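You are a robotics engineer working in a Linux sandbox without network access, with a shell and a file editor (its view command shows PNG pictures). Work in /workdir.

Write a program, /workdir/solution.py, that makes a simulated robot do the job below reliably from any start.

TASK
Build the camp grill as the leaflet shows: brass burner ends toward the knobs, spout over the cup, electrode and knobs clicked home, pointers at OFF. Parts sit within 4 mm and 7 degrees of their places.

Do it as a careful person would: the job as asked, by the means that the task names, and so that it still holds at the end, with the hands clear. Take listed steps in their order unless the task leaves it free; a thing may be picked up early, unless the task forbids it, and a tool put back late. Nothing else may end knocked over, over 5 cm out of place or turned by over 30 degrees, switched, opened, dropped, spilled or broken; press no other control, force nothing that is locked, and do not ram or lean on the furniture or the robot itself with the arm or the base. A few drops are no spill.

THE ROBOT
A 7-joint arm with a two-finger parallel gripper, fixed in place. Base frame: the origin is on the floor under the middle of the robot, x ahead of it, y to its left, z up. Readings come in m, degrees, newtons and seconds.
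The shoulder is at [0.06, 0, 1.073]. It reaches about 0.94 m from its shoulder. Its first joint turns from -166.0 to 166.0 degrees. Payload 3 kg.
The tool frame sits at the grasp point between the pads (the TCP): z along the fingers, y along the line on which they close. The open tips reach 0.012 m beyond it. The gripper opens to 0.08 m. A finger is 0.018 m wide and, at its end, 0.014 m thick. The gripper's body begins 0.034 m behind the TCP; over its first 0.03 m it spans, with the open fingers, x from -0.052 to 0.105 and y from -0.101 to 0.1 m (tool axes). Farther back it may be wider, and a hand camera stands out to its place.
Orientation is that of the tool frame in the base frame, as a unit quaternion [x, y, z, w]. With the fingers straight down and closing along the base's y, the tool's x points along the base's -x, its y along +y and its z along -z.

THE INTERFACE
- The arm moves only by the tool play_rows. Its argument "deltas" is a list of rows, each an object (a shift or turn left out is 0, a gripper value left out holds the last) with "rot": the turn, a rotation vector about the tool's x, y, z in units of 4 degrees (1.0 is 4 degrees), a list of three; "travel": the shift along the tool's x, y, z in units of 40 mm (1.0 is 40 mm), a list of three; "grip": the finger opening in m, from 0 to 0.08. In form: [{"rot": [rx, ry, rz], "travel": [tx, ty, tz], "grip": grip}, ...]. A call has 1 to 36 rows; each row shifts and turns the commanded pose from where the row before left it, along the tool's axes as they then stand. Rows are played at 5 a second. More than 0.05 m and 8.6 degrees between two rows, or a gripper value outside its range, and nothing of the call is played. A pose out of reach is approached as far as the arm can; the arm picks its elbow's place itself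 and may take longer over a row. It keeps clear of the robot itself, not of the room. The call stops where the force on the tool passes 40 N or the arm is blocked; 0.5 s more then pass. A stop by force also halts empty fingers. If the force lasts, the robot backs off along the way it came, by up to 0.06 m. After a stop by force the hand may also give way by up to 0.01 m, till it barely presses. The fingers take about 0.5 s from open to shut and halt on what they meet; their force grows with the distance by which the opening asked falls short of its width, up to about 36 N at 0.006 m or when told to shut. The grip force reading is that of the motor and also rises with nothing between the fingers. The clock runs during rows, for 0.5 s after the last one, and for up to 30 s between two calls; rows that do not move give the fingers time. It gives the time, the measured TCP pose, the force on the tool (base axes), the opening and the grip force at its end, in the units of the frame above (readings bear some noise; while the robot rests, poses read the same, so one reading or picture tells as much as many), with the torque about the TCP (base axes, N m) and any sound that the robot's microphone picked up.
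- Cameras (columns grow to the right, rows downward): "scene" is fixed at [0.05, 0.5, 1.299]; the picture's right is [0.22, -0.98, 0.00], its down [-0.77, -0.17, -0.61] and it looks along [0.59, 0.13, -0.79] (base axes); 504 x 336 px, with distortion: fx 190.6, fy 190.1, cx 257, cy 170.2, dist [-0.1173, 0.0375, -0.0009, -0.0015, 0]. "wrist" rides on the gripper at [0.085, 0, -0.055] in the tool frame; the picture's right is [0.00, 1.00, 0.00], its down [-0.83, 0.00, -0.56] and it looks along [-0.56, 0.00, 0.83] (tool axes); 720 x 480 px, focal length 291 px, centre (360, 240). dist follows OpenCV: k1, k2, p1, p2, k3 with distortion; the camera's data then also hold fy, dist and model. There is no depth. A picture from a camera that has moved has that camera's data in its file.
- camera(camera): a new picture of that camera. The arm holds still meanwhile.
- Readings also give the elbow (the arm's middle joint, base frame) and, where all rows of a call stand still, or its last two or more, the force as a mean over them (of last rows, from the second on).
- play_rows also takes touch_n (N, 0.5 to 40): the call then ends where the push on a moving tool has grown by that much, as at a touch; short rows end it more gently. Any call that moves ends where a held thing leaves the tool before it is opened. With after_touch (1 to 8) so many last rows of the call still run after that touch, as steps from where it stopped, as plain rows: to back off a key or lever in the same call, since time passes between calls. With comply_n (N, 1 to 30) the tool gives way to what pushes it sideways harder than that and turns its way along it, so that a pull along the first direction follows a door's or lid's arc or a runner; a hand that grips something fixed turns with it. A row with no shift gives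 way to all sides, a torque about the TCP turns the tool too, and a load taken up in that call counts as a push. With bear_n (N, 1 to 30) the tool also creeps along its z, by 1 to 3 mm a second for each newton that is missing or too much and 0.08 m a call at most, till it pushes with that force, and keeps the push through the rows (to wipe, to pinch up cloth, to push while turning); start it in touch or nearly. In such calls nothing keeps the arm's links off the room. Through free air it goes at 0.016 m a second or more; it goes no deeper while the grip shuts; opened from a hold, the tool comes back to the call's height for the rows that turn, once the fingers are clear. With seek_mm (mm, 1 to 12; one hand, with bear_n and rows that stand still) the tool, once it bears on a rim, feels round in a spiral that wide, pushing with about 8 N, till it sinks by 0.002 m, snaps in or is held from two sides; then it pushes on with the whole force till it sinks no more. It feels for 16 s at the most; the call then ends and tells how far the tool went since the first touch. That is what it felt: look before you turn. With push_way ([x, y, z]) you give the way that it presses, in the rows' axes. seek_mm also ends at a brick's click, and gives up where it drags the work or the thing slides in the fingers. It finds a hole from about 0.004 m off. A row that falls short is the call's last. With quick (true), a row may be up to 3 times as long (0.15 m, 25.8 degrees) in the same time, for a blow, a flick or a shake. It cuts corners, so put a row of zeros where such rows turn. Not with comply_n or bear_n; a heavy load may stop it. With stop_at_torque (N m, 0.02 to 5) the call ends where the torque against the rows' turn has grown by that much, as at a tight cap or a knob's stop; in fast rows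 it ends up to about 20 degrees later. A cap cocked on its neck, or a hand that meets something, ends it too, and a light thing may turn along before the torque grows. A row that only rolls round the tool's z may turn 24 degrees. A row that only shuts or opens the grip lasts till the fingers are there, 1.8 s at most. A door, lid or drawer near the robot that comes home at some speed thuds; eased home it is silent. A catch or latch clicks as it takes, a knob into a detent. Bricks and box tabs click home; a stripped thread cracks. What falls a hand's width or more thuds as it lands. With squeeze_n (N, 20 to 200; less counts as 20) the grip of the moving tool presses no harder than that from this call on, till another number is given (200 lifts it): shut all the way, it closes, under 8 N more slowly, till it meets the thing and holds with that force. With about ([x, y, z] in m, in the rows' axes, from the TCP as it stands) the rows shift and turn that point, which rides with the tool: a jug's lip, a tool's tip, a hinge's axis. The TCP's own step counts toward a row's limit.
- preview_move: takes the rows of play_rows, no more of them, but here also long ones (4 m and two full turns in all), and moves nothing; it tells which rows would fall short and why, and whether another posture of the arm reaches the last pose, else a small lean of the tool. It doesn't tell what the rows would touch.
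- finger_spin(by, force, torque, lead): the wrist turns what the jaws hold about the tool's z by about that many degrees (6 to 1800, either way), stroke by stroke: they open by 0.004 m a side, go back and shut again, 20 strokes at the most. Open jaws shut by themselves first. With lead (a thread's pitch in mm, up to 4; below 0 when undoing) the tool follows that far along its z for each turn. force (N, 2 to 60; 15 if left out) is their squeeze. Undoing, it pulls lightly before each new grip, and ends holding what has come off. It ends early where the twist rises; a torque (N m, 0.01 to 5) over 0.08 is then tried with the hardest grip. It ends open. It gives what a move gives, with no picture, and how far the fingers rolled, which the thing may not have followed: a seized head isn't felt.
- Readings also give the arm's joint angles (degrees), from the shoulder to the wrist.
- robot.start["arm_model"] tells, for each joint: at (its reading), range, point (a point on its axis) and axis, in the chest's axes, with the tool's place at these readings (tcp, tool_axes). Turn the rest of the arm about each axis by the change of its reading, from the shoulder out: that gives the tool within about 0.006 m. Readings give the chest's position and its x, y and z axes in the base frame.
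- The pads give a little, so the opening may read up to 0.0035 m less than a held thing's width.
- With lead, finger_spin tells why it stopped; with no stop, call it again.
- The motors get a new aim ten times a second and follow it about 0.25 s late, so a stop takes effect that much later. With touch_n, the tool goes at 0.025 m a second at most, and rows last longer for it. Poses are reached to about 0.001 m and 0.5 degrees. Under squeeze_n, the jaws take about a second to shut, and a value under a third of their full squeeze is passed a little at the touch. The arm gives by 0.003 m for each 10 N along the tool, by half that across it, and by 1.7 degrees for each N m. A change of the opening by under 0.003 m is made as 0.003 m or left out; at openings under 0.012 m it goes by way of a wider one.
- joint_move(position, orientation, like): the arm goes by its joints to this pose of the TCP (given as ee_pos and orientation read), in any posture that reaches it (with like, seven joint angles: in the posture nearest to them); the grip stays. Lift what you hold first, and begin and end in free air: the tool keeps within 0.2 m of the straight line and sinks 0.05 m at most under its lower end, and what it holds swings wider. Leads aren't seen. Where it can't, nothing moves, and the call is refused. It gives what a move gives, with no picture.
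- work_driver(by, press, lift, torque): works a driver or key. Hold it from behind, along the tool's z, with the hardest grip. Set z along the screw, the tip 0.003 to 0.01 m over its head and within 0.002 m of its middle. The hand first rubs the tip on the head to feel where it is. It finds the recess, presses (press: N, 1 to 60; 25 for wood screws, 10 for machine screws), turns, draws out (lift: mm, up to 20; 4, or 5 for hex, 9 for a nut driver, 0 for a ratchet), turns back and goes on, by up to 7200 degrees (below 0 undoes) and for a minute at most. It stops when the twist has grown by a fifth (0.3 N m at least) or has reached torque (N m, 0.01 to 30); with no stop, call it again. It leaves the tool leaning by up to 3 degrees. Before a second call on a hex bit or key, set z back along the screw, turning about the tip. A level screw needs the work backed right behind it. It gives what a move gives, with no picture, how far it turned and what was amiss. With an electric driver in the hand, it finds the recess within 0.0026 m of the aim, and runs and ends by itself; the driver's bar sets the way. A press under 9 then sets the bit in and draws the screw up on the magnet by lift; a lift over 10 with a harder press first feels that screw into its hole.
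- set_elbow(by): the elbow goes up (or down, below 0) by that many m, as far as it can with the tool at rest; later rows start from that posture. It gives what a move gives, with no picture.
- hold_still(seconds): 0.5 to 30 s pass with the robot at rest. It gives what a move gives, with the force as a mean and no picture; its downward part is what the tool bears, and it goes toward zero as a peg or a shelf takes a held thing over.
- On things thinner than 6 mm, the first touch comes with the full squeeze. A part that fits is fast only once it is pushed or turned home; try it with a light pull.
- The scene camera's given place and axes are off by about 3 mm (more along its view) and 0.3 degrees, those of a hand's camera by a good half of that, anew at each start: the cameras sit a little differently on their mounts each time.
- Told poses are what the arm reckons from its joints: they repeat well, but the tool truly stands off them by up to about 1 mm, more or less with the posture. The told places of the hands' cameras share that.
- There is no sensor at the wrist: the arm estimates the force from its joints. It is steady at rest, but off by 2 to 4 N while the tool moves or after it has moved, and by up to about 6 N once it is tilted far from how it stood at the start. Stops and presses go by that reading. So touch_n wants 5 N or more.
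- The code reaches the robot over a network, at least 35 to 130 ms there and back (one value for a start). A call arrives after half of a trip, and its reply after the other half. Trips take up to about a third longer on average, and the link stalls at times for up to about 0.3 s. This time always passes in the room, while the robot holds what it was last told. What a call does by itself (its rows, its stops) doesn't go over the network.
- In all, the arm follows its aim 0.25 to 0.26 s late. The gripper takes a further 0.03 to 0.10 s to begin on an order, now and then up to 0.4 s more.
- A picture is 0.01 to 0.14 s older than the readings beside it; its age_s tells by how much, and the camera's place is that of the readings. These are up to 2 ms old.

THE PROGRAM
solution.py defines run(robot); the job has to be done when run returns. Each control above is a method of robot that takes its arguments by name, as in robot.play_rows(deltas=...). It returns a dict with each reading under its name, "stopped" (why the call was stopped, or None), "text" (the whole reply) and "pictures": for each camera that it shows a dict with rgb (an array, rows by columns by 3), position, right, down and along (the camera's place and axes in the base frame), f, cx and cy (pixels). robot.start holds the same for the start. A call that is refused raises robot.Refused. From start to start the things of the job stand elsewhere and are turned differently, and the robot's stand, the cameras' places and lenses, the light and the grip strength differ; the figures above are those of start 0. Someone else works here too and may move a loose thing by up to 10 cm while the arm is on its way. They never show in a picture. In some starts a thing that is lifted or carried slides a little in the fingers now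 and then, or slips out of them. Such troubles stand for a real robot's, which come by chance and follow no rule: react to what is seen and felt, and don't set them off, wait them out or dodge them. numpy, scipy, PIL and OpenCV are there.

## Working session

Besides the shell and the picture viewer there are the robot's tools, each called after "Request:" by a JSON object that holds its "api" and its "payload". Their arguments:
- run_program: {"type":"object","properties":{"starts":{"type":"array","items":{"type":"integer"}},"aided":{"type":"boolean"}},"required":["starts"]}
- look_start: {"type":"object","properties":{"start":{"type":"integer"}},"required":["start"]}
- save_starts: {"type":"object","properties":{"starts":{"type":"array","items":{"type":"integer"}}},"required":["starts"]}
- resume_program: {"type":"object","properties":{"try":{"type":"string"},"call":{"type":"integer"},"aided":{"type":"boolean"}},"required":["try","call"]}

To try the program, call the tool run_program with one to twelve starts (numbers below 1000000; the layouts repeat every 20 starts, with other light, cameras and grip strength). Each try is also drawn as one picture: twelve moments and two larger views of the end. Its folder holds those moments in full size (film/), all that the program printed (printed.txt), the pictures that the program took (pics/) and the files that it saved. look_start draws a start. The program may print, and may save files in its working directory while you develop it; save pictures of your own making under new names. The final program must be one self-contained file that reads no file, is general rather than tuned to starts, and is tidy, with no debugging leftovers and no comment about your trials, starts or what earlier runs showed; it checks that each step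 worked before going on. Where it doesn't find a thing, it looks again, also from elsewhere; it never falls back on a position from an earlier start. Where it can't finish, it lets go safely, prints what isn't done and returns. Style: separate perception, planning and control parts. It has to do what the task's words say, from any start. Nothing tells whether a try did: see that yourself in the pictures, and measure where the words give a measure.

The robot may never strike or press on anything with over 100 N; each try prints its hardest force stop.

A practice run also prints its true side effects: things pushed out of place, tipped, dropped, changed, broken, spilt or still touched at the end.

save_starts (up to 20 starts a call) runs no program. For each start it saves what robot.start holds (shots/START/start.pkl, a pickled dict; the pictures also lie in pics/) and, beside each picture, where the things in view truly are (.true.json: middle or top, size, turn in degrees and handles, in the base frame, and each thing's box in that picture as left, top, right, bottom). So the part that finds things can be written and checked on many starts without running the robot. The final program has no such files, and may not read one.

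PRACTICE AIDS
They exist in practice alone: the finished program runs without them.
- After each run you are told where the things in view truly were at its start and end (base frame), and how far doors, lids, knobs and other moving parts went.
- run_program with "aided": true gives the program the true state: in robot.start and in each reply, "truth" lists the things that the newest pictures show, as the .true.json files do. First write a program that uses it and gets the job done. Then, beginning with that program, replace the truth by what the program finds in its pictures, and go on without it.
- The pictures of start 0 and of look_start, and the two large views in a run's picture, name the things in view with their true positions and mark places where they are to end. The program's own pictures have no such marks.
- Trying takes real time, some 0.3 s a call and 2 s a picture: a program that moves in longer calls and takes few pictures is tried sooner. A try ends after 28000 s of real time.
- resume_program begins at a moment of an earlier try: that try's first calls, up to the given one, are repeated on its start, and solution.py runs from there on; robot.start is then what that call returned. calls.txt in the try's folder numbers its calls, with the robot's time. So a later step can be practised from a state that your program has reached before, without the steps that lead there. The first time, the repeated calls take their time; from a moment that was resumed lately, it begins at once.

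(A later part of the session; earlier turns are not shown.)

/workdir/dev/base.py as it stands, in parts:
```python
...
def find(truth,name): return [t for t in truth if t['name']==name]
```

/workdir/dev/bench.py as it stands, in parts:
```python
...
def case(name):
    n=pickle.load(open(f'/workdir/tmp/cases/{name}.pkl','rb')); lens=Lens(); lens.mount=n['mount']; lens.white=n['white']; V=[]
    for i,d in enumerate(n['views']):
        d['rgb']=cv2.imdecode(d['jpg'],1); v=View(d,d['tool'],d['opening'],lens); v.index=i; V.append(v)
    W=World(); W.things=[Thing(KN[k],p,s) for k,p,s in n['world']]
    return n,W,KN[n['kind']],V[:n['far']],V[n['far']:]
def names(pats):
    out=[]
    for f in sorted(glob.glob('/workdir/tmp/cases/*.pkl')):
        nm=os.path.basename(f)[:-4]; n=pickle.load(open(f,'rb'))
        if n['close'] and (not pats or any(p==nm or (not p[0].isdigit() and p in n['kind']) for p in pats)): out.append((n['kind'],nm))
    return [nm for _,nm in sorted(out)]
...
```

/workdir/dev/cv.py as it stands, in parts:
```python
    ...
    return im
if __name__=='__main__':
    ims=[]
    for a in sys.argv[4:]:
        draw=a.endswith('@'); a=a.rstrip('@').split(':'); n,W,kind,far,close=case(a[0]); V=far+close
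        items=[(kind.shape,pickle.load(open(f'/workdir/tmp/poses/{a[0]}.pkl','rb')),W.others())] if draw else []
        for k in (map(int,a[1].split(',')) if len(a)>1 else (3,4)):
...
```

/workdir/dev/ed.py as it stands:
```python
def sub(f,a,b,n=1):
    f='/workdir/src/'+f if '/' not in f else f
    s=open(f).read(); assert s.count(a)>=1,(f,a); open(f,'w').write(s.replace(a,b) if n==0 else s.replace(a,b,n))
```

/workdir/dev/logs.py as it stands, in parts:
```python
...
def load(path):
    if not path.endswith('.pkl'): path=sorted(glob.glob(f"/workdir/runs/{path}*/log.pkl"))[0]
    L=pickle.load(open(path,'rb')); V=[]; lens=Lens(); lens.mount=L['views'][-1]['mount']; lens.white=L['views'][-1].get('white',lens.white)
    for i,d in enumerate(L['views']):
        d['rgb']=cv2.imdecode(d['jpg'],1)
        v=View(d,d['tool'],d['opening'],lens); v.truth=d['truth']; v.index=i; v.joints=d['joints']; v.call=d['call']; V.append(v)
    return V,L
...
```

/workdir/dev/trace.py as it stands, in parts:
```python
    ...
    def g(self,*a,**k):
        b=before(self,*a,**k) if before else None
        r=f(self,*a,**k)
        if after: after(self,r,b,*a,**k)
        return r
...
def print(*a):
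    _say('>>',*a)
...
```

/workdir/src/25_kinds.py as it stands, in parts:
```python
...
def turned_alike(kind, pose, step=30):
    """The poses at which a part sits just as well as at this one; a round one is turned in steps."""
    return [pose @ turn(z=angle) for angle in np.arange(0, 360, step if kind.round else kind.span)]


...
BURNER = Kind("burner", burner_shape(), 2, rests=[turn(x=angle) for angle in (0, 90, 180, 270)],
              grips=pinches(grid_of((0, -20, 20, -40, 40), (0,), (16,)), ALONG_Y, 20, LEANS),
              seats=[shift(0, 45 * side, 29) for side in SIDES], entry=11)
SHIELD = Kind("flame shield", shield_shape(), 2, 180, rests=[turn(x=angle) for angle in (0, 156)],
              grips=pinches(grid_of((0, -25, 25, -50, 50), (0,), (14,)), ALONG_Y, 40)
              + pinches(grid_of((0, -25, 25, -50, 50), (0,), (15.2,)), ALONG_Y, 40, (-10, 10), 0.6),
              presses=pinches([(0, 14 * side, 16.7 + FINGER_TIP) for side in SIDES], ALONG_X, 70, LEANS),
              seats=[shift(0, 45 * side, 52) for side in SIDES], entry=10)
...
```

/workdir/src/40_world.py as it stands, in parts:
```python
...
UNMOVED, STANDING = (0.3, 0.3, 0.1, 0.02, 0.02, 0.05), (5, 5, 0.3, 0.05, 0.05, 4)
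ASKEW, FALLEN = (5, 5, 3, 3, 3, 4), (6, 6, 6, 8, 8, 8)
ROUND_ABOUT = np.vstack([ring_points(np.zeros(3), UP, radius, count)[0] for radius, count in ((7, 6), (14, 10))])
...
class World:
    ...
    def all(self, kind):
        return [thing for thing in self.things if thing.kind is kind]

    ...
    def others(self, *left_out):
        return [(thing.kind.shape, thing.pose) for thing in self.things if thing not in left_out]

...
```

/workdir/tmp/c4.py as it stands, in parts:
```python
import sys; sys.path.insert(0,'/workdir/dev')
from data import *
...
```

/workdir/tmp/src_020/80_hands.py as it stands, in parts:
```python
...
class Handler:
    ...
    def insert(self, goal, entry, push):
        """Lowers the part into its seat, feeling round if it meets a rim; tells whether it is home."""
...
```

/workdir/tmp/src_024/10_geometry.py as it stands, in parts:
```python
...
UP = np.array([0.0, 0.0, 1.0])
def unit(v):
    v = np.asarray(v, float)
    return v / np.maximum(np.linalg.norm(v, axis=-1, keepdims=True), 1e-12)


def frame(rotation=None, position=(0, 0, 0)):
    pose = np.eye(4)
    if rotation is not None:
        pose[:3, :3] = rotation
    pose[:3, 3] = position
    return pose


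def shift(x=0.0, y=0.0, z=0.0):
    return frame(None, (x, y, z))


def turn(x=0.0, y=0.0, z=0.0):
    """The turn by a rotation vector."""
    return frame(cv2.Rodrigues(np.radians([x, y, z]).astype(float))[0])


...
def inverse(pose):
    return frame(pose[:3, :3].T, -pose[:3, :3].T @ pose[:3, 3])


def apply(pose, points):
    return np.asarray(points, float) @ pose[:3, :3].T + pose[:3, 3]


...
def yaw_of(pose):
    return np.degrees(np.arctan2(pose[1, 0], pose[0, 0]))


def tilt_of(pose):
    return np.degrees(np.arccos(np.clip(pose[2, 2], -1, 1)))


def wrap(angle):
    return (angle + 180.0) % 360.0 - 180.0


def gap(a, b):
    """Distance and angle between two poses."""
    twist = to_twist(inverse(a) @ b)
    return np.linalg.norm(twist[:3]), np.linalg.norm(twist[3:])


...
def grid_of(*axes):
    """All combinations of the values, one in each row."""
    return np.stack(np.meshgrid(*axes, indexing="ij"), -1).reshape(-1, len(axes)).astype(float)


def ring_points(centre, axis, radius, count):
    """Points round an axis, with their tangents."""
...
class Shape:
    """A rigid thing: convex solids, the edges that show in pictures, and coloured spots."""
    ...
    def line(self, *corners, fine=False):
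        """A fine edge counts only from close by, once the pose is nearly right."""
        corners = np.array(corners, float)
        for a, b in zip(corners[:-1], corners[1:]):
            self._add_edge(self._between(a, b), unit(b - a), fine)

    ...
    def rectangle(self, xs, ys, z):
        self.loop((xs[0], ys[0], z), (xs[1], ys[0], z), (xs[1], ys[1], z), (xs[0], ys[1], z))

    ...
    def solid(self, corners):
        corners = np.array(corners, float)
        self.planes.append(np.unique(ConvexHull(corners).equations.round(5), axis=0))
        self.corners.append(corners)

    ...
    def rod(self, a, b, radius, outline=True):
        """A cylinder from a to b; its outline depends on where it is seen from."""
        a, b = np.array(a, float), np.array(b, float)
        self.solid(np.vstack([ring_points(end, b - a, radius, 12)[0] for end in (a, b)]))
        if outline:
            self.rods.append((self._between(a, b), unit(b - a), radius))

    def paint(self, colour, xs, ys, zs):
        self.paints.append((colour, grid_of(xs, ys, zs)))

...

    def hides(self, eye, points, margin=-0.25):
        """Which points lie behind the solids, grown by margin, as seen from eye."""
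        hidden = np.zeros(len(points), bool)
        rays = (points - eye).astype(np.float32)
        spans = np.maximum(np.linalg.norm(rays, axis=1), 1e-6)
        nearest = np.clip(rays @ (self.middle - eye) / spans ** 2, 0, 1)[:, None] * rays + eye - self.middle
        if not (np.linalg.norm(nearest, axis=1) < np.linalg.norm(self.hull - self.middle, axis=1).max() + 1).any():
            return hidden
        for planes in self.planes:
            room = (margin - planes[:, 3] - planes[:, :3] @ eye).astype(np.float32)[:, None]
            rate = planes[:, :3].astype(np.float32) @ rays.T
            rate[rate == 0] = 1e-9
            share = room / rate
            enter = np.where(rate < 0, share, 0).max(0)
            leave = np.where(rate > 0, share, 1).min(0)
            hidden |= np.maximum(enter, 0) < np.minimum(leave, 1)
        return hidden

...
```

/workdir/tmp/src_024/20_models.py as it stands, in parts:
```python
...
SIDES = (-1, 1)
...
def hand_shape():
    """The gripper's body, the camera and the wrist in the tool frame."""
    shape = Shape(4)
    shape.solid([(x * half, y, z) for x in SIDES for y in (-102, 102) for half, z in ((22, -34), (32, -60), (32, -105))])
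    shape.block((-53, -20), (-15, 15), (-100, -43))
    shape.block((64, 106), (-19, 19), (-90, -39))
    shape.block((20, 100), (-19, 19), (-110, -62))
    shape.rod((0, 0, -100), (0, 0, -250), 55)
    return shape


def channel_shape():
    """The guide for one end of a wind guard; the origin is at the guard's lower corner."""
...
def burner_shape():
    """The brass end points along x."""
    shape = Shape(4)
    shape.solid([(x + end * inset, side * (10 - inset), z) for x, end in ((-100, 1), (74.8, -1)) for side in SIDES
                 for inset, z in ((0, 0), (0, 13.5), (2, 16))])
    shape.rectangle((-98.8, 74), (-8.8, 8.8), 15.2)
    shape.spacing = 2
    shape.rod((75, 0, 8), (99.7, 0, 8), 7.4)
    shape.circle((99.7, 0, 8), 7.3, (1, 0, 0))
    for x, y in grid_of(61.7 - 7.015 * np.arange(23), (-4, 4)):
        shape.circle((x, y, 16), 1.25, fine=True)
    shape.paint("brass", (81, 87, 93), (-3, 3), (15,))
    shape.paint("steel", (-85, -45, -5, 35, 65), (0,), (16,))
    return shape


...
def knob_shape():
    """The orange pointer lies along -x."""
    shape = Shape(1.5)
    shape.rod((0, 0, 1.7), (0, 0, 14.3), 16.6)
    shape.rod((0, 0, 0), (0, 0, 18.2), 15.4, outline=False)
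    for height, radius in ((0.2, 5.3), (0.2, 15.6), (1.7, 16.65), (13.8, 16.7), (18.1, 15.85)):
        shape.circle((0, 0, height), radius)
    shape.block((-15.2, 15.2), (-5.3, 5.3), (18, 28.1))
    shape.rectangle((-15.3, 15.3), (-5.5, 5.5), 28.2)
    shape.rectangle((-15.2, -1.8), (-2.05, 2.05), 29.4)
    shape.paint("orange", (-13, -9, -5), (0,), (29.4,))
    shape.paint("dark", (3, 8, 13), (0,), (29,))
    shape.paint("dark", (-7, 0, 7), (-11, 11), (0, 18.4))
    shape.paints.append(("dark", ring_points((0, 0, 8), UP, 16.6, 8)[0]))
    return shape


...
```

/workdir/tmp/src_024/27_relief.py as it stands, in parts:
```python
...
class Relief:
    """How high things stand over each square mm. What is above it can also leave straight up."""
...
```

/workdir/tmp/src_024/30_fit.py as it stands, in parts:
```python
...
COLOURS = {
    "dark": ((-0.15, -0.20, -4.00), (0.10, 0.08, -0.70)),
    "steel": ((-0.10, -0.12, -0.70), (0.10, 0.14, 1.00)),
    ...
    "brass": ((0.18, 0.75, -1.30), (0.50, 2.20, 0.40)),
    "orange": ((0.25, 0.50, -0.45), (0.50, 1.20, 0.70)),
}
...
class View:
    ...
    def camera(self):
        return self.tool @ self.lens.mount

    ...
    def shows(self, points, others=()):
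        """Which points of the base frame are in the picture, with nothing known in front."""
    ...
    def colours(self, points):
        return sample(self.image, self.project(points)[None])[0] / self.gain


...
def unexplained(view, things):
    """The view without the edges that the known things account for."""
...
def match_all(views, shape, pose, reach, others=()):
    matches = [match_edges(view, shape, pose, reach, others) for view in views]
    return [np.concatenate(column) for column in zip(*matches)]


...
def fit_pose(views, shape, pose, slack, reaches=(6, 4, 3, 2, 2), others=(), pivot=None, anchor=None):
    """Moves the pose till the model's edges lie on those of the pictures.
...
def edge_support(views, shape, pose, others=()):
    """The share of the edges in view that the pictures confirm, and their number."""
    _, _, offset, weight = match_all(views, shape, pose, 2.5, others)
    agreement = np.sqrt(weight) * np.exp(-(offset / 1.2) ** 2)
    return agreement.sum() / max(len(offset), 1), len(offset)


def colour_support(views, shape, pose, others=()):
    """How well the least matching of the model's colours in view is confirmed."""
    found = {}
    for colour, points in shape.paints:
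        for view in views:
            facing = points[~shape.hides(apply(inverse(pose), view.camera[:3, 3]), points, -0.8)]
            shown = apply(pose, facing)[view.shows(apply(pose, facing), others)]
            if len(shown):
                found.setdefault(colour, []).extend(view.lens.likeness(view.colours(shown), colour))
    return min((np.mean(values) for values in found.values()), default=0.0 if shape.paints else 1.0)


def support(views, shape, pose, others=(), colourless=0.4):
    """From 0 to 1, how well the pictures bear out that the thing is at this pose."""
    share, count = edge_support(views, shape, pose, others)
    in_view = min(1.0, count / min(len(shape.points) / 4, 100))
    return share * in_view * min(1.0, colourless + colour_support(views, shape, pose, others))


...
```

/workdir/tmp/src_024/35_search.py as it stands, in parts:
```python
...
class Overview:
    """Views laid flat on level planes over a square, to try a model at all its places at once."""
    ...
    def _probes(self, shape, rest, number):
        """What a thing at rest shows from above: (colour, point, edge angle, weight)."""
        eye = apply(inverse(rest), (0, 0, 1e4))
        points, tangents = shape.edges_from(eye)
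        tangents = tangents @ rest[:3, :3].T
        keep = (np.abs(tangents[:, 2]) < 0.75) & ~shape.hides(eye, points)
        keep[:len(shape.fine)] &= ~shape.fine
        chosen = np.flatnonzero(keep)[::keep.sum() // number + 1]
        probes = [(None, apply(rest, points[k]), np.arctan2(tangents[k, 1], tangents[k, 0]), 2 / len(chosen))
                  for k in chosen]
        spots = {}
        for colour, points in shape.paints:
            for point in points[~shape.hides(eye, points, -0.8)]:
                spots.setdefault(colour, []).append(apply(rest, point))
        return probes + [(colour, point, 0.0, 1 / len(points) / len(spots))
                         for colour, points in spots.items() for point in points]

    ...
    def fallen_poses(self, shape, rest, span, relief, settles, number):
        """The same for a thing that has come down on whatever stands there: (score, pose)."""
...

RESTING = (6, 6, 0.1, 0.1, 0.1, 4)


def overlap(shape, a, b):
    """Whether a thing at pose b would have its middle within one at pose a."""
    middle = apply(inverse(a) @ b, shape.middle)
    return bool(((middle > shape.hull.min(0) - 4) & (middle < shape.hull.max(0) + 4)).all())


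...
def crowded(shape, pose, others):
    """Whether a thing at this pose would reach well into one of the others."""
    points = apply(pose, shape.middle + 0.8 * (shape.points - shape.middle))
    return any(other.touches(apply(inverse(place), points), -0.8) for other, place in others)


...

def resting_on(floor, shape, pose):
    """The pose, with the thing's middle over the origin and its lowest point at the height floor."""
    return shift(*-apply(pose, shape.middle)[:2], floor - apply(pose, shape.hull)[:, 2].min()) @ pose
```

View /workdir/tmp/a.png

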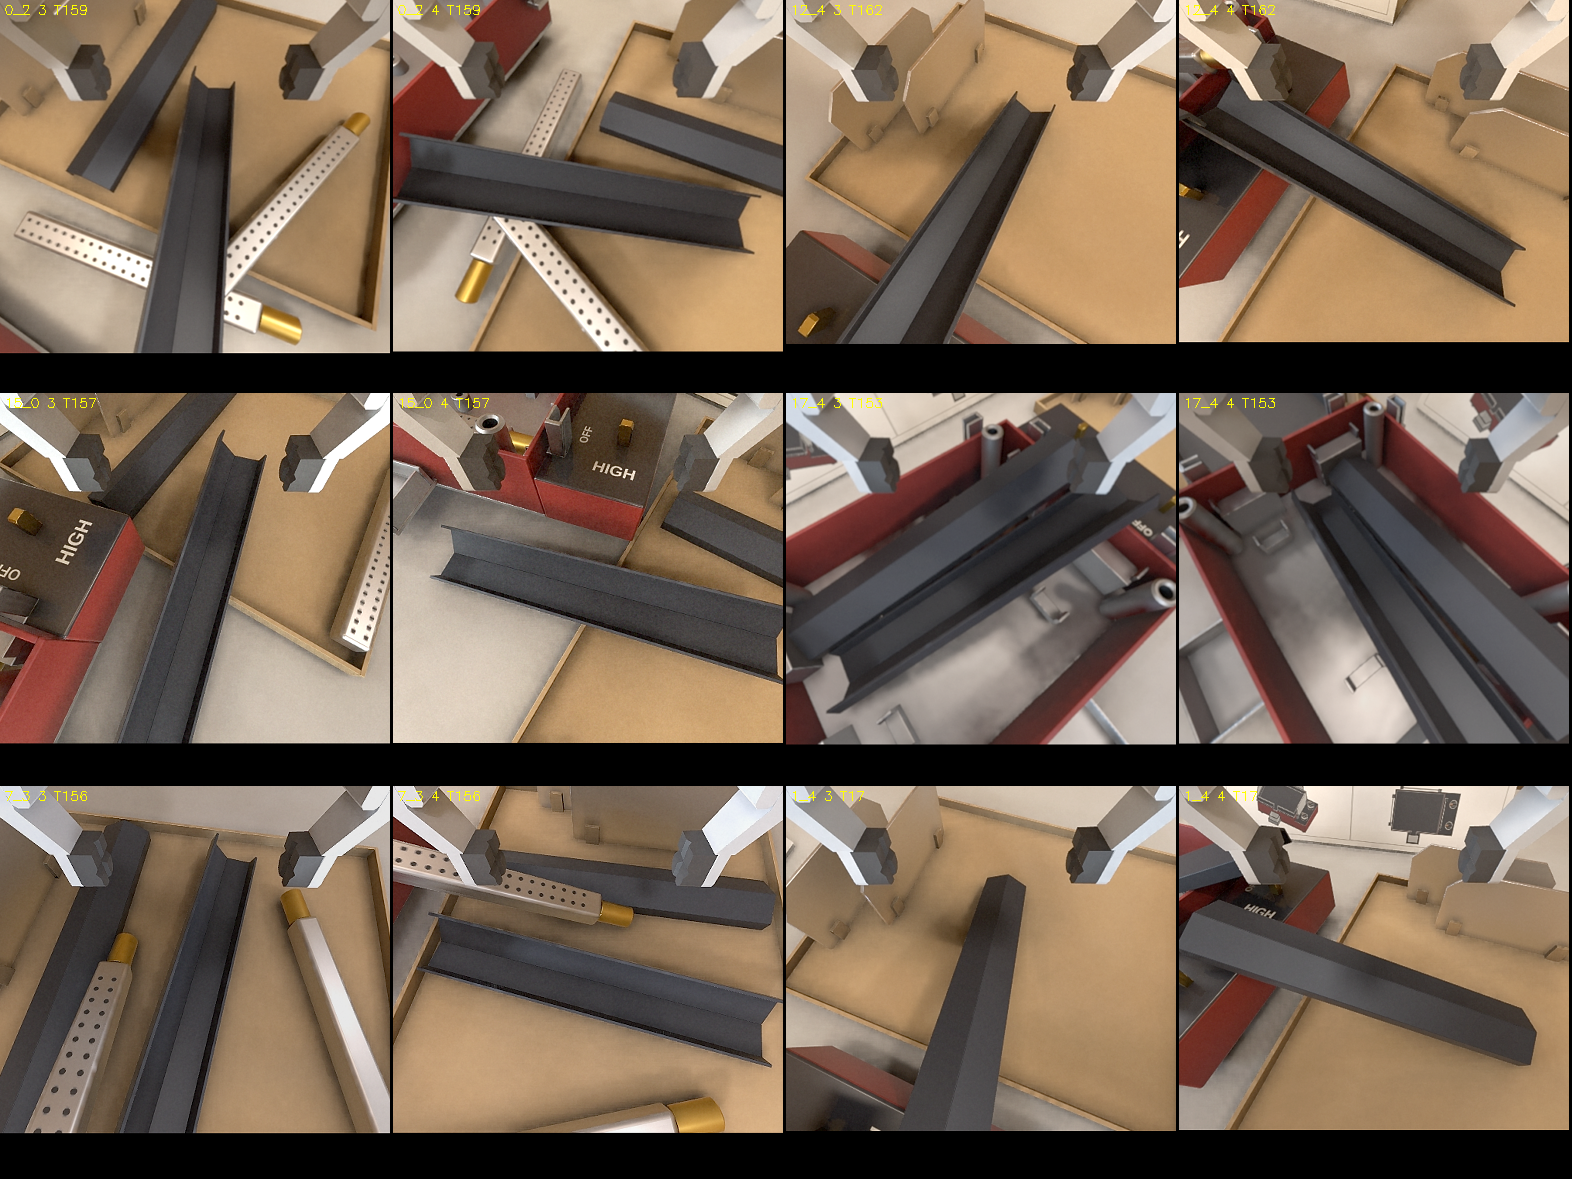

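```bash
cd /workdir && cp -r src tmp/src_027 && cd dev && python3 - <<'EOF'
import sys; sys.path.insert(0,'/workdir/dev')
from ed import sub
sub('20_models.py','''    shape = Shape(4)
    profile = [(-20, 0), (-20, 10), (0, 19), (20, 10), (20, 0)]
    shape.solid([(x, y, z) for x in (-115.5, 115.5) for y, z in profile])
    for y, z in profile:
        shape.line((-115.5, y, z), (115.5, y, z))
    shape.spacing = 2
    for end in SIDES:
        shape.line(*[(115.5 * end, y, z) for y, z in profile[1:-1]])
    shape.paint("dark", np.linspace(-108, 108, 9), (-13, 13), (13.5,))
''','''    """A sheet bent to a roof with two lips."""
    shape = Shape(4)
    outer = [(-20, 0), (-20, 10), (0, 19), (20, 10), (20, 0)]
    inner = [(-18.4, 0), (-18.4, 9), (0, 17.3), (18.4, 9), (18.4, 0)]
    for k in range(4):
        shape.solid([(x, y, z) for x in (-115.5, 115.5) for y, z in outer[k:k + 2] + inner[k:k + 2]])
    for y, z in outer + inner[::2]:
        shape.line((-115.5, y, z), (115.5, y, z))
    shape.spacing = 2
    for end in SIDES:
        shape.line(*[(115.5 * end, y, z) for y, z in outer])
    shape.paint("dark", np.linspace(-108, 108, 9), (-13, 13), (11.2, 13.5))
''')
sub('20_models.py','''    shape.rectangle((-98.8, 74), (-8.8, 8.8), 15.2)
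''','''    for height in (0.8, 15.2):
        shape.rectangle((-98.8, 74), (-8.8, 8.8), height)
''')
EOF
cat > mktrue.py <<'EOF'
from bench import *
def one(name):
    n,W,kind,far,close=case(name); t=n['truth']; c=shift(*np.array(t['centre'])*1e3); back=shift(*-kind.shape.middle); V=far+close; O=W.others()
    G=[turn(z=a)@turn(x=t['tilt'])@turn(z=b) for a in range(0,360,4) for b in (range(0,360,4) if t['tilt']>1 else (0,))]
    lim=2.1 if t['tilt']>1 else 2.1
    G=[g for g in G if abs(wrap(2*(yaw_of(g)-t['yaw'])))<2*lim or (abs(g[2,0])>.9 and abs(wrap(4*(yaw_of(g@turn(z=90))-t['yaw'])))<4*lim)]
    if kind in (BURNER,SHIELD): G=[g for g in G if abs(g[2,0])<.7]
    def ev(p,V,reach=2.5):
        _,_,off,w=match_all(V,kind.shape,p,reach,O); return (np.sqrt(w)*np.exp(-(off/(reach/2))**2)-.3).sum()*(.4+colour_support(V,kind.shape,p,O)*(kind in(BURNER,)))
    G=sorted((c@g@back for g in G),key=lambda p:-ev(p,close,4))[:8]
    G=[fit_pose(V,kind.shape,g,(.3,.3,.3,1,1,1),(4,3,2,2),O) for g in G]
    p=max(G,key=lambda p:ev(p,V)); pickle.dump(p,open(f'/workdir/tmp/true/{name}.pkl','wb'))
    U=[unexplained(v,O) for v in V]
    return f"{name:9s} {kind.name[:5]} T{t['tilt']:<4d} t{tilt_of(p):.0f} d{np.linalg.norm(apply(p,kind.shape.middle)-c[:3,3]):.1f} far %.2f %d"%edge_support(U[:3],kind.shape,p,O)+' close %.2f %d'%edge_support(U[3:],kind.shape,p,O)+' col %.2f %.2f'%(colour_support(far,kind.shape,p,O),colour_support(close,kind.shape,p,O))
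if __name__=='__main__':
    os.makedirs('/workdir/tmp/true',exist_ok=True); cv2.setNumThreads(1)
    with mp.Pool(2) as P:
        for s in P.imap(one,names(sys.argv[1:])): print(s,flush=True)
EOF
sed -i "s#draw=a.endswith('@'); a=a.rstrip('@').split(':')#draw={'@':'poses','%':'true'}.get(a[-1]); a=a.rstrip('@%').split(':')#; s#/workdir/tmp/poses/{a\[0\]}#/workdir/tmp/{draw}/{a[0]}#" cv.py
export OMP_NUM_THREADS=1 OPENBLAS_NUM_THREADS=1; time python3 mktrue.py
```

```text
027_0_0   burne T0    t0 d0.9 far 0.57 391 close 0.79 860 col 0.97 0.81
027_0_1   burne T4    t4 d1.5 far 0.68 372 close 0.82 860 col 0.82 0.93
027_12_1  burne T22   t23 d0.6 far 0.83 1067 close 0.84 852 col 0.97 0.83
027_12_2  burne T36   t36 d1.0 far 0.79 731 close 0.85 899 col 0.72 0.79
027_17_1  burne T3    t3 d1.2 far 0.75 409 close 0.78 905 col 1.00 0.79
027_17_2  burne T5    t4 d0.8 far 0.77 441 close 0.83 917 col 1.00 0.83
027_1_1   burne T17   t18 d1.0 far 0.85 1148 close 0.88 950 col 0.75 0.87
027_1_2   burne T22   t22 d1.5 far 0.83 1172 close 0.83 866 col 0.96 0.91
027_6_1   burne T0    t0 d0.8 far 0.72 372 close 0.86 919 col 1.00 0.98
027_6_2   burne T5    t5 d0.2 far 0.79 415 close 0.84 904 col 1.00 0.89
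027_7_1   burne T20   t20 d1.4 far 0.77 718 close 0.76 816 col 0.33 0.58
027_7_2   burne T97   t100 d0.6 far 0.51 173 close 0.72 374 col 0.15 0.49
027_8_1   burne T3    t3 d1.5 far 0.74 447 close 0.83 905 col 0.83 1.00
027_8_2   burne T0    t0 d1.4 far 0.58 389 close 0.80 888 col 1.00 0.93
027_12_0  elect T0    t1 d0.8 far 0.88 238 close 0.84 161 col 1.00 1.00
027_17_0  elect T0    t0 d0.6 far 0.88 257 close 0.82 168 col 0.94 0.92
027_1_0   elect T90   t91 d0.1 far 0.82 281 close 0.76 187 col 0.90 0.92
027_6_0   elect T90   t89 d0.4 far 0.80 283 close 0.75 197 col 0.84 0.90
027_7_0   elect T0    t0 d0.5 far 0.81 117 close 0.71 50 col 0.91 0.95
027_8_0   elect T0    t1 d0.3 far 0.84 252 close 0.83 170 col 0.97 0.98
027_0_2   flame T159  t158 d0.5 far 0.69 969 close 0.76 586 col 0.98 1.00
027_12_3  flame T11   t11 d0.5 far 0.87 813 close 0.82 437 col 1.00 1.00
027_12_4  flame T162  t162 d0.2 far 0.75 915 close 0.78 583 col 0.89 0.84
027_15_0  flame T157  t157 d1.0 far 0.68 1043 close 0.55 710 col 0.97 0.97
027_15_1  flame T6    t6 d0.8 far 0.82 642 close 0.81 365 col 0.93 0.92
027_17_3  flame T17   t17 d0.4 far 0.69 873 close 0.67 466 col 0.95 0.94
027_17_4  flame T153  t153 d0.3 far 0.55 957 close 0.61 562 col 1.00 1.00
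027_1_3   flame T1    t1 d0.5 far 0.81 745 close 0.81 472 col 0.99 1.00
027_1_4   flame T17   t17 d0.6 far 0.82 808 close 0.84 456 col 1.00 0.98
027_6_3   flame T0    t0 d1.1 far 0.88 760 close 0.81 476 col 0.99 0.99
027_6_4   flame T25   t25 d0.8 far 0.78 745 close 0.74 465 col 0.98 0.98
027_7_3   flame T156  t154 d0.5 far 0.86 745 close 0.85 478 col 0.99 0.99
027_8_3   flame T18   t18 d0.8 far 0.78 658 close 0.67 393 col 1.00 1.00
027_0_3   greas T0    t1 d0.7 far 0.78 514 close 0.93 353 col 0.96 0.94
027_12_5  greas T17   t17 d1.3 far 0.91 542 close 0.85 300 col 1.00 1.00
027_15_2  greas T24   t24 d0.2 far 0.82 500 close 0.83 332 col 1.00 1.00
027_17_5  greas T0    t0 d0.2 far 0.75 518 close 0.89 340 col 1.00 1.00
027_1_5   greas T18   t18 d0.6 far 0.86 497 close 0.86 302 col 1.00 0.97
027_6_5   greas T60   t60 d0.1 far 0.81 216 close 0.80 216 col 0.98 1.00
027_7_4   greas T11   t11 d0.3 far 0.88 488 close 0.87 350 col 1.00 1.00
027_8_4   greas T0    t1 d0.3 far 0.87 487 close 0.80 347 col 1.00 0.93
027_0_4   knob T0    t1 d1.1 far 0.67 681 close 0.59 457 col 0.38 0.30
027_12_6  knob T90   t90 d0.6 far 0.70 696 close 0.63 458 col 0.16 0.50
027_12_7  knob T90   t91 d0.8 far 0.75 642 close 0.68 394 col 0.30 0.48
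027_15_3  knob T131  t132 d1.2 far 0.71 676 close 0.69 473 col 0.60 0.59
027_15_4  knob T88   t88 d0.9 far 0.78 670 close 0.70 387 col 0.01 0.24
027_17_7  knob T131  t131 d0.9 far 0.63 790 close 0.59 512 col 0.76 0.69
027_1_6   knob T88   t88 d0.7 far 0.64 545 close 0.61 400 col 0.00 0.00
027_1_7   knob T94   t94 d0.4 far 0.71 586 close 0.72 372 col 0.00 0.00
027_6_6   knob T125  t125 d0.8 far 0.75 726 close 0.71 489 col 0.85 0.86
027_6_7   knob T30   t31 d0.4 far 0.70 697 close 0.65 485 col 0.03 0.00
027_7_5   knob T0    t0 d0.8 far 0.80 720 close 0.72 490 col 0.32 0.61
027_8_5   knob T87   t85 d0.8 far 0.72 721 close 0.60 410 col 0.24 0.02
027_8_6   knob T131  t132 d1.2 far 0.75 793 close 0.72 510 col 0.41 0.41
real	1m44.831s
user	3m23.131s
sys	0m0.584s
```

```bash
cd /workdir/dev && cat > ../tmp/k2.py <<'EOF'
import sys; sys.path.insert(0,'/workdir/dev')
from bench import *
for name in names(['knob']):
    n,W,kind,far,close=case(name); p=pickle.load(open(f'/workdir/tmp/true/{name}.pkl','rb')); shape=kind.shape; out=[]
    for colour,points in shape.paints:
        F=[]
        for view in far+close:
            facing=points[~shape.hides(apply(inverse(p),view.camera[:3,3]),points,-.8)]; shown=apply(p,facing)[view.shows(apply(p,facing),W.others())]
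            if len(shown):
                l=np.log((view.colours(shown)+4)/(view.lens.white+4)); F+=list(np.c_[l[:,0]-l[:,1],l[:,1]-l[:,2],l[:,1]])
        out.append(f'{colour[:2]}{len(F)}'+(str(np.median(F,0)) if F else ''))
    print(name,n['truth']['tilt'],' '.join(out))
EOF
python3 ../tmp/k2.py | sed 's/  */ /g'; python3 cv.py 5 310 28 027_12_6% 027_15_4% 027_8_6% 027_7_5% 027_6_7%
```

```text
027_0_4 0 or15[ 0.43 1.38 -0.18] da15[ 0.04 -0. -1.22] da30[ 0.04 0.01 -1.37] da24[ 0.06 0.03 -1.18]
027_12_6 90 or13[ 0.22 0.35 -0.48] da9[ 0.14 0.2 -0.89] da32[ 0.13 0.18 -1.27] da22[ 0.05 0.03 -1.28]
027_12_7 90 or15[ 0.41 0.83 -0.67] da15[ 0.2 0.38 -1.08] da33[ 0.18 0.32 -1.5 ] da25[ 0.07 0.02 -1.07]
027_15_3 131 or0 da0 da32[ 0.12 0.11 -1.54] da24[ 0.03 0.02 -0.97]
027_15_4 88 or8[ 0.33 0.43 -1.12] da0 da36[-0.02 -0.05 -1.34] da24[ 0.06 -0.03 -1.43]
027_17_7 131 or0 da0 da32[ 0.12 0.11 -1.91] da24[ 0.03 -0.01 -1.28]
027_1_6 88 or15[ 0.1 -0. -1.52] da13[ 0.2 0.18 -1.38] da28[ 0.07 -0.01 -2.21] da22[ 0.07 0.02 -1.5 ]
027_1_7 94 or6[ 0.35 0.31 -1.03] da0 da35[ 0. -0.01 -0.89] da23[-0. -0.02 -1.19]
027_6_6 125 or0 da0 da30[ 0.03 -0.03 -1.32] da23[ 0.06 0.07 -1.49]
027_6_7 30 or15[ 0.5 2.07 -0.25] da15[ 0.08 0.06 -1.44] da30[ 0.1 0.09 -1.63] da23[ 0. -0.01 -0.92]
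027_7_5 0 or15[0.22 1. 0.02] da15[ 0.03 -0.02 -0.85] da30[ 0.03 -0.01 -1.03] da29[ 0.14 0.17 -0.94]
027_8_5 87 or13[ 0.13 0.16 -0.81] da6[ 0.2 0.23 -1.56] da44[ 0.14 0.19 -0.59] da25[-0. -0.04 -0.89]
027_8_6 131 or0 da0 da32[ 0.18 0.13 -1.9 ] da24[-0.01 -0.05 -0.97]
```

View /workdir/tmp/a.png

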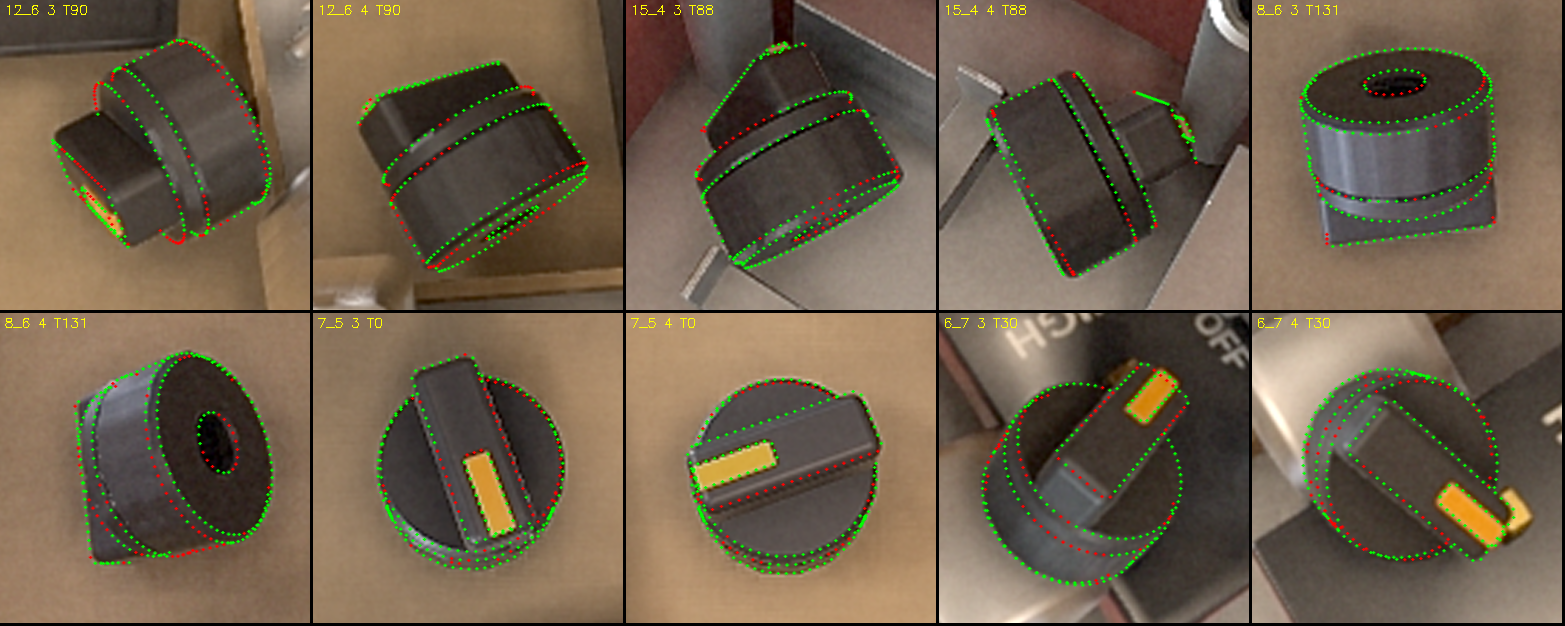

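```bash
cd /workdir/dev && python3 - <<'EOF'
import sys; sys.path.insert(0,'/workdir/dev')
from ed import sub
sub('10_geometry.py','''    def hides(self, eye''','''    def spots_from(self, eye):
        """For each colour, the spots that face the eye."""
        spots = {}
        for colour, points in self.paints:
            facing = ~self.hides(eye, points, -0.8) & self.hides(eye, points + 4 * unit(points - eye))
            spots.setdefault(colour, []).extend(points[facing])
        return {colour: np.array(points) for colour, points in spots.items() if points}

    def hides(self, eye''')
sub('30_fit.py','''    for colour, points in shape.paints:
        for view in views:
            facing = points[~shape.hides(apply(inverse(pose), view.camera[:3, 3]), points, -0.8)]
            shown''','''    for view in views:
        for colour, facing in shape.spots_from(apply(inverse(pose), view.camera[:3, 3])).items():
            shown''')
sub('35_search.py','''        spots = {}
        for colour, points in shape.paints:
            for point in points[~shape.hides(eye, points, -0.8)]:
                spots.setdefault(colour, []).append(apply(rest, point))
        return probes + [(colour, point, 0.0, 1 / len(points) / len(spots))
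                         for colour, points in spots.items() for point in points]''','''        spots = shape.spots_from(eye)
        return probes + [(colour, point, 0.0, 1 / len(points) / len(spots))
                         for colour, points in spots.items() for point in apply(rest, points)]''')
sub('30_fit.py','''"dark": ((-0.15, -0.20, -4.00), (0.10, 0.08, -0.70))''','''"dark": ((-0.15, -0.20, -4.00), (0.16, 0.16, -0.70))''')
sub('30_fit.py','''"orange": ((0.25, 0.50, -0.45), (0.50, 1.20, 0.70))''','''"orange": ((0.20, 0.55, -0.70), (0.55, 2.20, 0.70))''')
sub('20_models.py','''    shape.rectangle((-15.2, -1.8), (-2.05, 2.05), 29.4)
''','''    shape.rectangle((-15.2, -1.8), (-2.05, 2.05), 29.4)
    for x, y in grid_of((-14.8, 14.8), (-4.9, 4.9)):
        shape.rod((x, y, 18.5), (x, y, 27.5), 0.5)
''')
sub('20_models.py','''    shape.paint("dark", (-7, 0, 7), (-11, 11), (0, 18.4))
    shape.paints.append(("dark", ring_points((0, 0, 8), UP, 16.6, 8)[0]))''','''    shape.paint("dark", (-7, 0, 7), (-11, 11), (0, 18.4))
    shape.paint("dark", (-9, 0, 9), (-5.3, 5.3), (23,))
    shape.paints.append(("dark", ring_points((0, 0, 8), UP, 16.6, 12)[0]))''')
sub('20_models.py','''    shape.paint("brass", (81, 87, 93), (-3, 3), (15,))
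''','''    shape.paints.append(("brass", np.vstack([ring_points((x, 0, 8), (1, 0, 0), 7.4, 8)[0] for x in (81, 87, 93)])))
''')
sub('20_models.py','''(-85, -45, -5, 35, 65), (0,), (16,))''','''(-85, -45, -5, 35, 65), (0,), (0, 16))''')
EOF
cat > ../tmp/r1.py <<'EOF'
import sys; sys.path.insert(0,'/workdir/dev')
from bench import *
def err(kind,p,T):
    d=np.linalg.norm(apply(p,kind.shape.middle)-apply(T,kind.shape.middle)); return d,min(gap(p,q)[1] for q in turned_alike(kind,T,5))
def one(name):
    n,W,kind,far,close=case(name); T=pickle.load(open(f'/workdir/tmp/true/{name}.pkl','rb'))
    others, long = W.others(), np.ptp(kind.shape.hull, axis=0).max() > 100
    U=[unexplained(view, others) for view in far]
    overview = Overview(U, n['point'], 200, 4.0 if long else 2.5); relief = Relief(others, 0)
    found = [entry for rest in (*kind.rests, *kind.leans) for entry in overview.fallen_poses(kind.shape, rest, 360, relief, long and any(rest is known for known in kind.rests), 6)]
    found=sorted(found,key=lambda e:-e[0]); pickle.dump(found,open(f'/workdir/tmp/stage1/{name}.pkl','wb'))
    E=[err(kind,p,T) for s,p in found]; near=[k for k,e in enumerate(E) if e[0]<15]; good=sorted(near,key=lambda k:E[k][0]+E[k][1]/4)
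    return f"{name:9s} {kind.name[:5]} T{n['truth']['tilt']:<4d} col {colour_support(far,kind.shape,T,others):.2f} n{len(found)} first near {near[:1]}"+(f" best #{good[0]} d{E[good[0]][0]:.0f} a{E[good[0]][1]:.0f}" if good else ' closest %.0f'%min(e[0] for e in E))
os.makedirs('/workdir/tmp/stage1',exist_ok=True); cv2.setNumThreads(1)
with mp.Pool(2) as P:
    for s in P.imap(one,names(sys.argv[1:])): print(s,flush=True)
EOF
export OMP_NUM_THREADS=1 OPENBLAS_NUM_THREADS=1; time python3 ../tmp/r1.py
```

```text
027_0_0   burne T0    col 0.85 n24 first near [0] best #1 d4 a1
027_0_1   burne T4    col 0.83 n24 first near [0] best #0 d3 a2
027_12_1  burne T22   col 0.95 n24 first near [0] best #3 d4 a36
027_12_2  burne T36   col 0.93 n24 first near [0] best #1 d5 a36
027_17_1  burne T3    col 0.91 n24 first near [0] best #0 d3 a1
027_17_2  burne T5    col 0.93 n24 first near [0] best #1 d9 a35
027_1_1   burne T17   col 0.76 n24 first near [0] best #1 d7 a28
027_1_2   burne T22   col 0.96 n24 first near [2] best #2 d5 a19
027_6_1   burne T0    col 1.00 n24 first near [0] best #0 d1 a0
027_6_2   burne T5    col 1.00 n24 first near [0] best #0 d5 a1
027_7_1   burne T20   col 0.33 n24 first near [6] best #6 d3 a30
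027_7_2   burne T97   col 0.15 n24 first near [0] best #3 d9 a68
027_8_1   burne T3    col 0.85 n24 first near [0] best #1 d1 a3
027_8_2   burne T0    col 0.73 n24 first near [0] best #1 d2 a2
027_12_0  elect T0    col 1.00 n54 first near [0] best #0 d1 a1
027_17_0  elect T0    col 0.95 n54 first near [0] best #0 d1 a1
027_1_0   elect T90   col 0.97 n54 first near [0] best #0 d1 a2
027_6_0   elect T90   col 0.92 n54 first near [0] best #0 d2 a20
027_7_0   elect T0    col 0.95 n54 first near [0] best #38 d12 a0
027_8_0   elect T0    col 0.98 n54 first near [0] best #0 d1 a2
027_0_2   flame T159  col 1.00 n12 first near [0] best #0 d2 a3
027_12_3  flame T11   col 1.00 n12 first near [] closest 18
027_12_4  flame T162  col 0.98 n12 first near [] closest 23
027_15_0  flame T157  col 0.98 n12 first near [0] best #0 d1 a3
027_15_1  flame T6    col 0.93 n12 first near [2] best #2 d8 a4
027_17_3  flame T17   col 0.95 n12 first near [1] best #1 d8 a176
027_17_4  flame T153  col 1.00 n12 first near [0] best #0 d4 a4
027_1_3   flame T1    col 0.99 n12 first near [0] best #0 d5 a1
027_1_4   flame T17   col 1.00 n12 first near [] closest 21
027_6_3   flame T0    col 0.99 n12 first near [1] best #1 d9 a173
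027_6_4   flame T25   col 1.00 n12 first near [0] best #0 d1 a3
027_7_3   flame T156  col 1.00 n12 first near [] closest 44
027_8_3   flame T18   col 1.00 n12 first near [0] best #0 d6 a4
027_0_3   greas T0    col 0.96 n36 first near [0] best #0 d1 a1
027_12_5  greas T17   col 1.00 n36 first near [0] best #0 d9 a17
027_15_2  greas T24   col 1.00 n36 first near [0] best #0 d6 a25
027_17_5  greas T0    col 1.00 n36 first near [0] best #0 d2 a1
027_1_5   greas T18   col 1.00 n36 first near [0] best #0 d8 a18
027_6_5   greas T60   col 0.98 n36 first near [] closest 21
027_7_4   greas T11   col 1.00 n36 first near [0] best #0 d6 a11
027_8_4   greas T0    col 1.00 n36 first near [0] best #0 d2 a5
027_0_4   knob T0    col 0.92 n96 first near [0] best #0 d3 a2
027_12_6  knob T90   col 0.00 n96 first near [1] best #13 d1 a9
027_12_7  knob T90   col 0.55 n96 first near [79] best #79 d7 a132
027_15_3  knob T131  col 0.85 n96 first near [0] best #1 d1 a6
027_15_4  knob T88   col 0.95 n96 first near [72] best #83 d8 a105
027_17_7  knob T131  col 0.97 n96 first near [0] best #0 d1 a5
027_1_6   knob T88   col 1.00 n96 first near [2] best #2 d1 a10
027_1_7   knob T94   col 0.99 n96 first near [10] best #10 d7 a105
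027_6_6   knob T125  col 0.97 n96 first near [0] best #2 d2 a9
027_6_7   knob T30   col 0.91 n96 first near [22] best #90 d9 a37
027_7_5   knob T0    col 0.53 n96 first near [0] best #3 d1 a1
027_8_5   knob T87   col 0.00 n96 first near [7] best #45 d3 a13
027_8_6   knob T131  col 0.68 n96 first near [0] best #0 d2 a6
real	3m53.804s
user	7m25.473s
sys	0m10.008s
```

```bash
cd /workdir/dev && python3 - <<'EOF'
import sys; sys.path.insert(0,'/workdir/dev')
from ed import sub
sub('10_geometry.py','points + 4 * unit(points - eye)','points + 2.2 * unit(points - eye)')
sub('35_search.py','''def resting_on(''','''def look_alikes(shape):
    """Turns and shifts, in a thing's own frame, after which it fills nearly the same space."""
    size, middle = np.ptp(shape.hull, axis=0), shift(*shape.middle)
    jumps = [frame(matrix) for matrix in Rotation.create_group("O").as_matrix()
             if (np.abs(np.abs(matrix) @ size - size) < 0.45 * size).all()]
    for axis, side in product(np.eye(3), SIDES):
        jumps.append(turn(*side * axis * min(30, 1000 / np.linalg.norm(size * (1 - axis)))))
        jumps += [shift(*side * axis * way) for way in (5, 12, 24, 40) if way < max(6, size @ axis / 4)]
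    return [middle @ jump @ inverse(middle) for jump in jumps]


def weighed(views, shape, guess, others):
    """A guess at a fallen thing, fitted, after its evidence: the edges it explains, less those it lacks."""
    pose = fit_pose(views, shape, guess, FALLEN, (6, 4, 2.5), others)
    share, count = edge_support(views, shape, pose, others)
    evidence = count * (share * min(1.0, 0.6 + colour_support(views, shape, pose, others)) - 0.4)
    return -np.inf if crowded(shape, pose, others) else evidence, pose


def make_out(views, shape, guess, others):
    """Climbs from a guess by way of look-alikes to the pose with the most evidence: (evidence, pose)."""
    best = weighed(views, shape, guess, others)
    for _ in range(4):
        last, best = best, max([best, *(weighed(views, shape, best[1] @ jump, others) for jump in look_alikes(shape))], key=merit)
        if best[0] < last[0] + 0.05 * abs(last[0]) or np.isinf(best[0]):
            break
    return best


def resting_on(''')
sub('35_search.py','''RESTING = (6, 6, 0.1, 0.1, 0.1, 4)
''','''RESTING, FALLEN = (6, 6, 0.1, 0.1, 0.1, 4), (6, 6, 6, 8, 8, 8)


def merit(find):
    return find[0]
''')
sub('40_world.py','ASKEW, FALLEN = (5, 5, 3, 3, 3, 4), (6, 6, 6, 8, 8, 8)','ASKEW = (5, 5, 3, 3, 3, 4)')
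EOF
cat > ../tmp/r2.py <<'EOF'
import sys; sys.path.insert(0,'/workdir/dev')
from bench import *
def err(kind,p,T):
    d=np.linalg.norm(apply(p,kind.shape.middle)-apply(T,kind.shape.middle)); return d,min(gap(p,q)[1] for q in turned_alike(kind,T,5))
def one(name):
    n,W,kind,far,close=case(name); T=pickle.load(open(f'/workdir/tmp/true/{name}.pkl','rb')); shape=kind.shape
    O=W.others(); U=[unexplained(view,O) for view in far]; C=[unexplained(view,O) for view in close]; t0=time.process_time()
    found=pickle.load(open(f'/workdir/tmp/stage1/{name}.pkl','rb'))
    fits=sorted((weighed(U,shape,p,O) for s,p in found),key=merit,reverse=True); D=[]
    for e,p in fits:
        if not any(overlap(shape,q,p) for _,q in D): D.append((e,p))
    t1=time.process_time()
    D=sorted((make_out(U,shape,p,O) for e,p in D[:3]),key=merit,reverse=True); t2=time.process_time()
    s=f"{name:9s} {kind.name[:5]} T{n['truth']['tilt']:<4d} E{weighed(U,shape,T,O)[0]:.0f} "+' '.join('[%.0f %.2f d%.0f a%.0f]'%(e,support(U,shape,p,O),*err(kind,p,T)) for e,p in D)
    near=[p for e,p in D if err(kind,p,T)[0]<25]
    if near:
        e,p=make_out(C+U,shape,near[0],O); d,a=err(kind,p,T); s+=' -> %.0f/%.0f %.2f d%.1f a%.0f'%(e,weighed(C+U,shape,T,O)[0],support(C+U,shape,p,O),d,a)+' BAD'*int(d>2.5 or a>8)
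        pickle.dump(p,open(f'/workdir/tmp/poses/{name}.pkl','wb'))
    else: s+=' MISSED'
    return s+' %.0f+%.0f+%.0fs'%(t1-t0,t2-t1,time.process_time()-t2)
cv2.setNumThreads(1)
with mp.Pool(2) as P:
    for s in P.imap(one,names(sys.argv[1:])): print(s,flush=True)
EOF
export OMP_NUM_THREADS=1 OPENBLAS_NUM_THREADS=1; time timeout 570 python3 ../tmp/r2.py knob shield
```

```text
027_0_2   flame T159  E280 [281 0.69 d0 a0] [-25 0.35 d69 a89] [-40 0.21 d144 a19] -> 493/491 0.72 d0.1 a0 1+9+3s
027_12_3  flame T11   E-inf [29 0.60 d182 a12] [-2 0.40 d74 a14] [-65 0.25 d96 a40] MISSED 1+15+0s
027_12_4  flame T162  E322 [324 0.75 d0 a0] [1 0.34 d204 a142] [-1 0.39 d229 a172] -> 529/529 0.75 d1.4 a0 1+14+3s
027_15_0  flame T157  E412 [417 0.80 d1 a2] [64 0.75 d170 a158] [-3 0.39 d139 a163] -> 761/748 0.84 d0.9 a2 1+11+3s
027_15_1  flame T6    E-inf [125 0.63 d120 a28] [105 0.60 d119 a29] [54 0.52 d136 a1] MISSED 1+15+0s
027_17_3  flame T17   E-inf [202 0.63 d6 a0] [-inf 0.08 d220 a150] -> 309/-inf 0.63 d5.1 a0 BAD 1+3+3s
027_17_4  flame T153  E242 [244 0.65 d1 a1] [171 0.79 d46 a156] [-23 0.02 d263 a155] -> 372/368 0.64 d0.4 a1 1+13+3s
027_1_3   flame T1    E315 [316 0.82 d0 a0] [-64 0.31 d75 a18] [-165 0.19 d128 a154] -> 500/499 0.81 d0.0 a0 1+6+3s
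027_1_4   flame T17   E347 [-14 0.21 d210 a29] [-46 0.28 d154 a113] [-56 0.01 d186 a42] MISSED 1+11+0s
027_6_3   flame T0    E371 [371 0.89 d0 a0] [-20 0.21 d160 a75] [-31 0.10 d325 a41] -> 557/557 0.85 d0.1 a0 1+10+3s
027_6_4   flame T25   E296 [297 0.80 d0 a0] [296 0.80 d0 a0] [-61 0.19 d147 a105] -> 444/444 0.77 d0.0 a0 1+13+3s
027_7_3   flame T156  E359 [224 0.66 d45 a2] [57 0.94 d82 a154] [-8 0.19 d254 a160] MISSED 1+11+0s
027_8_3   flame T18   E241 [242 0.79 d0 a0] [25 0.63 d170 a41] [-56 0.24 d151 a20] -> 362/362 0.74 d0.1 a0 1+9+3s
027_0_4   knob T0    E196 [198 0.67 d0 a2] [-0 0.00 d192 a172] [-0 0.00 d199 a152] -> 266/276 0.62 d0.3 a4 6+13+5s
027_12_6  knob T90   E18 [165 0.62 d0 a89] [19 0.45 d209 a114] [5 0.44 d210 a135] -> 56/14 0.45 d1.4 a170 BAD 5+20+11s
027_12_7  knob T90   E249 [20 0.53 d248 a104] [-4 0.39 d232 a134] [-7 0.32 d246 a167] MISSED 5+14+0s
027_15_3  knob T131  E226 [228 0.72 d0 a178] [-54 0.26 d113 a134] [-72 0.10 d199 a104] -> 374/375 0.71 d0.3 a179 BAD 5+13+4s
027_15_4  knob T88   E49 [39 0.53 d248 a72] [36 0.52 d265 a143] [20 0.46 d238 a159] MISSED 6+14+0s
027_17_7  knob T131  E213 [211 0.65 d0 a6] [29 0.50 d210 a9] [16 0.47 d181 a68] -> 311/310 0.62 d0.4 a4 5+12+4s
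027_1_6   knob T88   E181 [180 0.70 d1 a24] [7 0.34 d105 a100] [1 0.37 d128 a178] -> 261/250 0.65 d0.2 a23 BAD 6+16+5s
027_1_7   knob T94   E182 [80 0.54 d10 a180] [4 0.41 d136 a140] [0 0.00 d181 a163] -> 111/292 0.51 d9.7 a180 BAD 5+10+5s
027_6_6   knob T125  E270 [272 0.76 d0 a179] [7 0.42 d159 a179] [-35 0.29 d169 a82] -> 430/429 0.73 d0.1 a0 5+12+4s
027_6_7   knob T30   E229 [231 0.71 d0 a1] [-7 0.36 d233 a133] [-18 0.22 d176 a148] -> 356/355 0.68 d0.1 a1 7+20+5s
027_7_5   knob T0    E306 [306 0.74 d1 a1] [280 0.77 d72 a132] [-35 0.26 d163 a96] -> 467/470 0.77 d0.5 a1 5+9+4s
027_8_5   knob T87   E30 [255 0.74 d0 a178] [25 0.49 d218 a125] [14 0.45 d278 a147] -> 246/17 0.63 d0.2 a159 BAD 4+11+8s
027_8_6   knob T131  E295 [297 0.75 d0 a2] [-0 0.00 d299 a133] [-16 0.20 d164 a147] -> 463/463 0.73 d0.1 a2 4+12+4s
real	4m13.705s
user	8m9.720s
sys	0m0.426s
```

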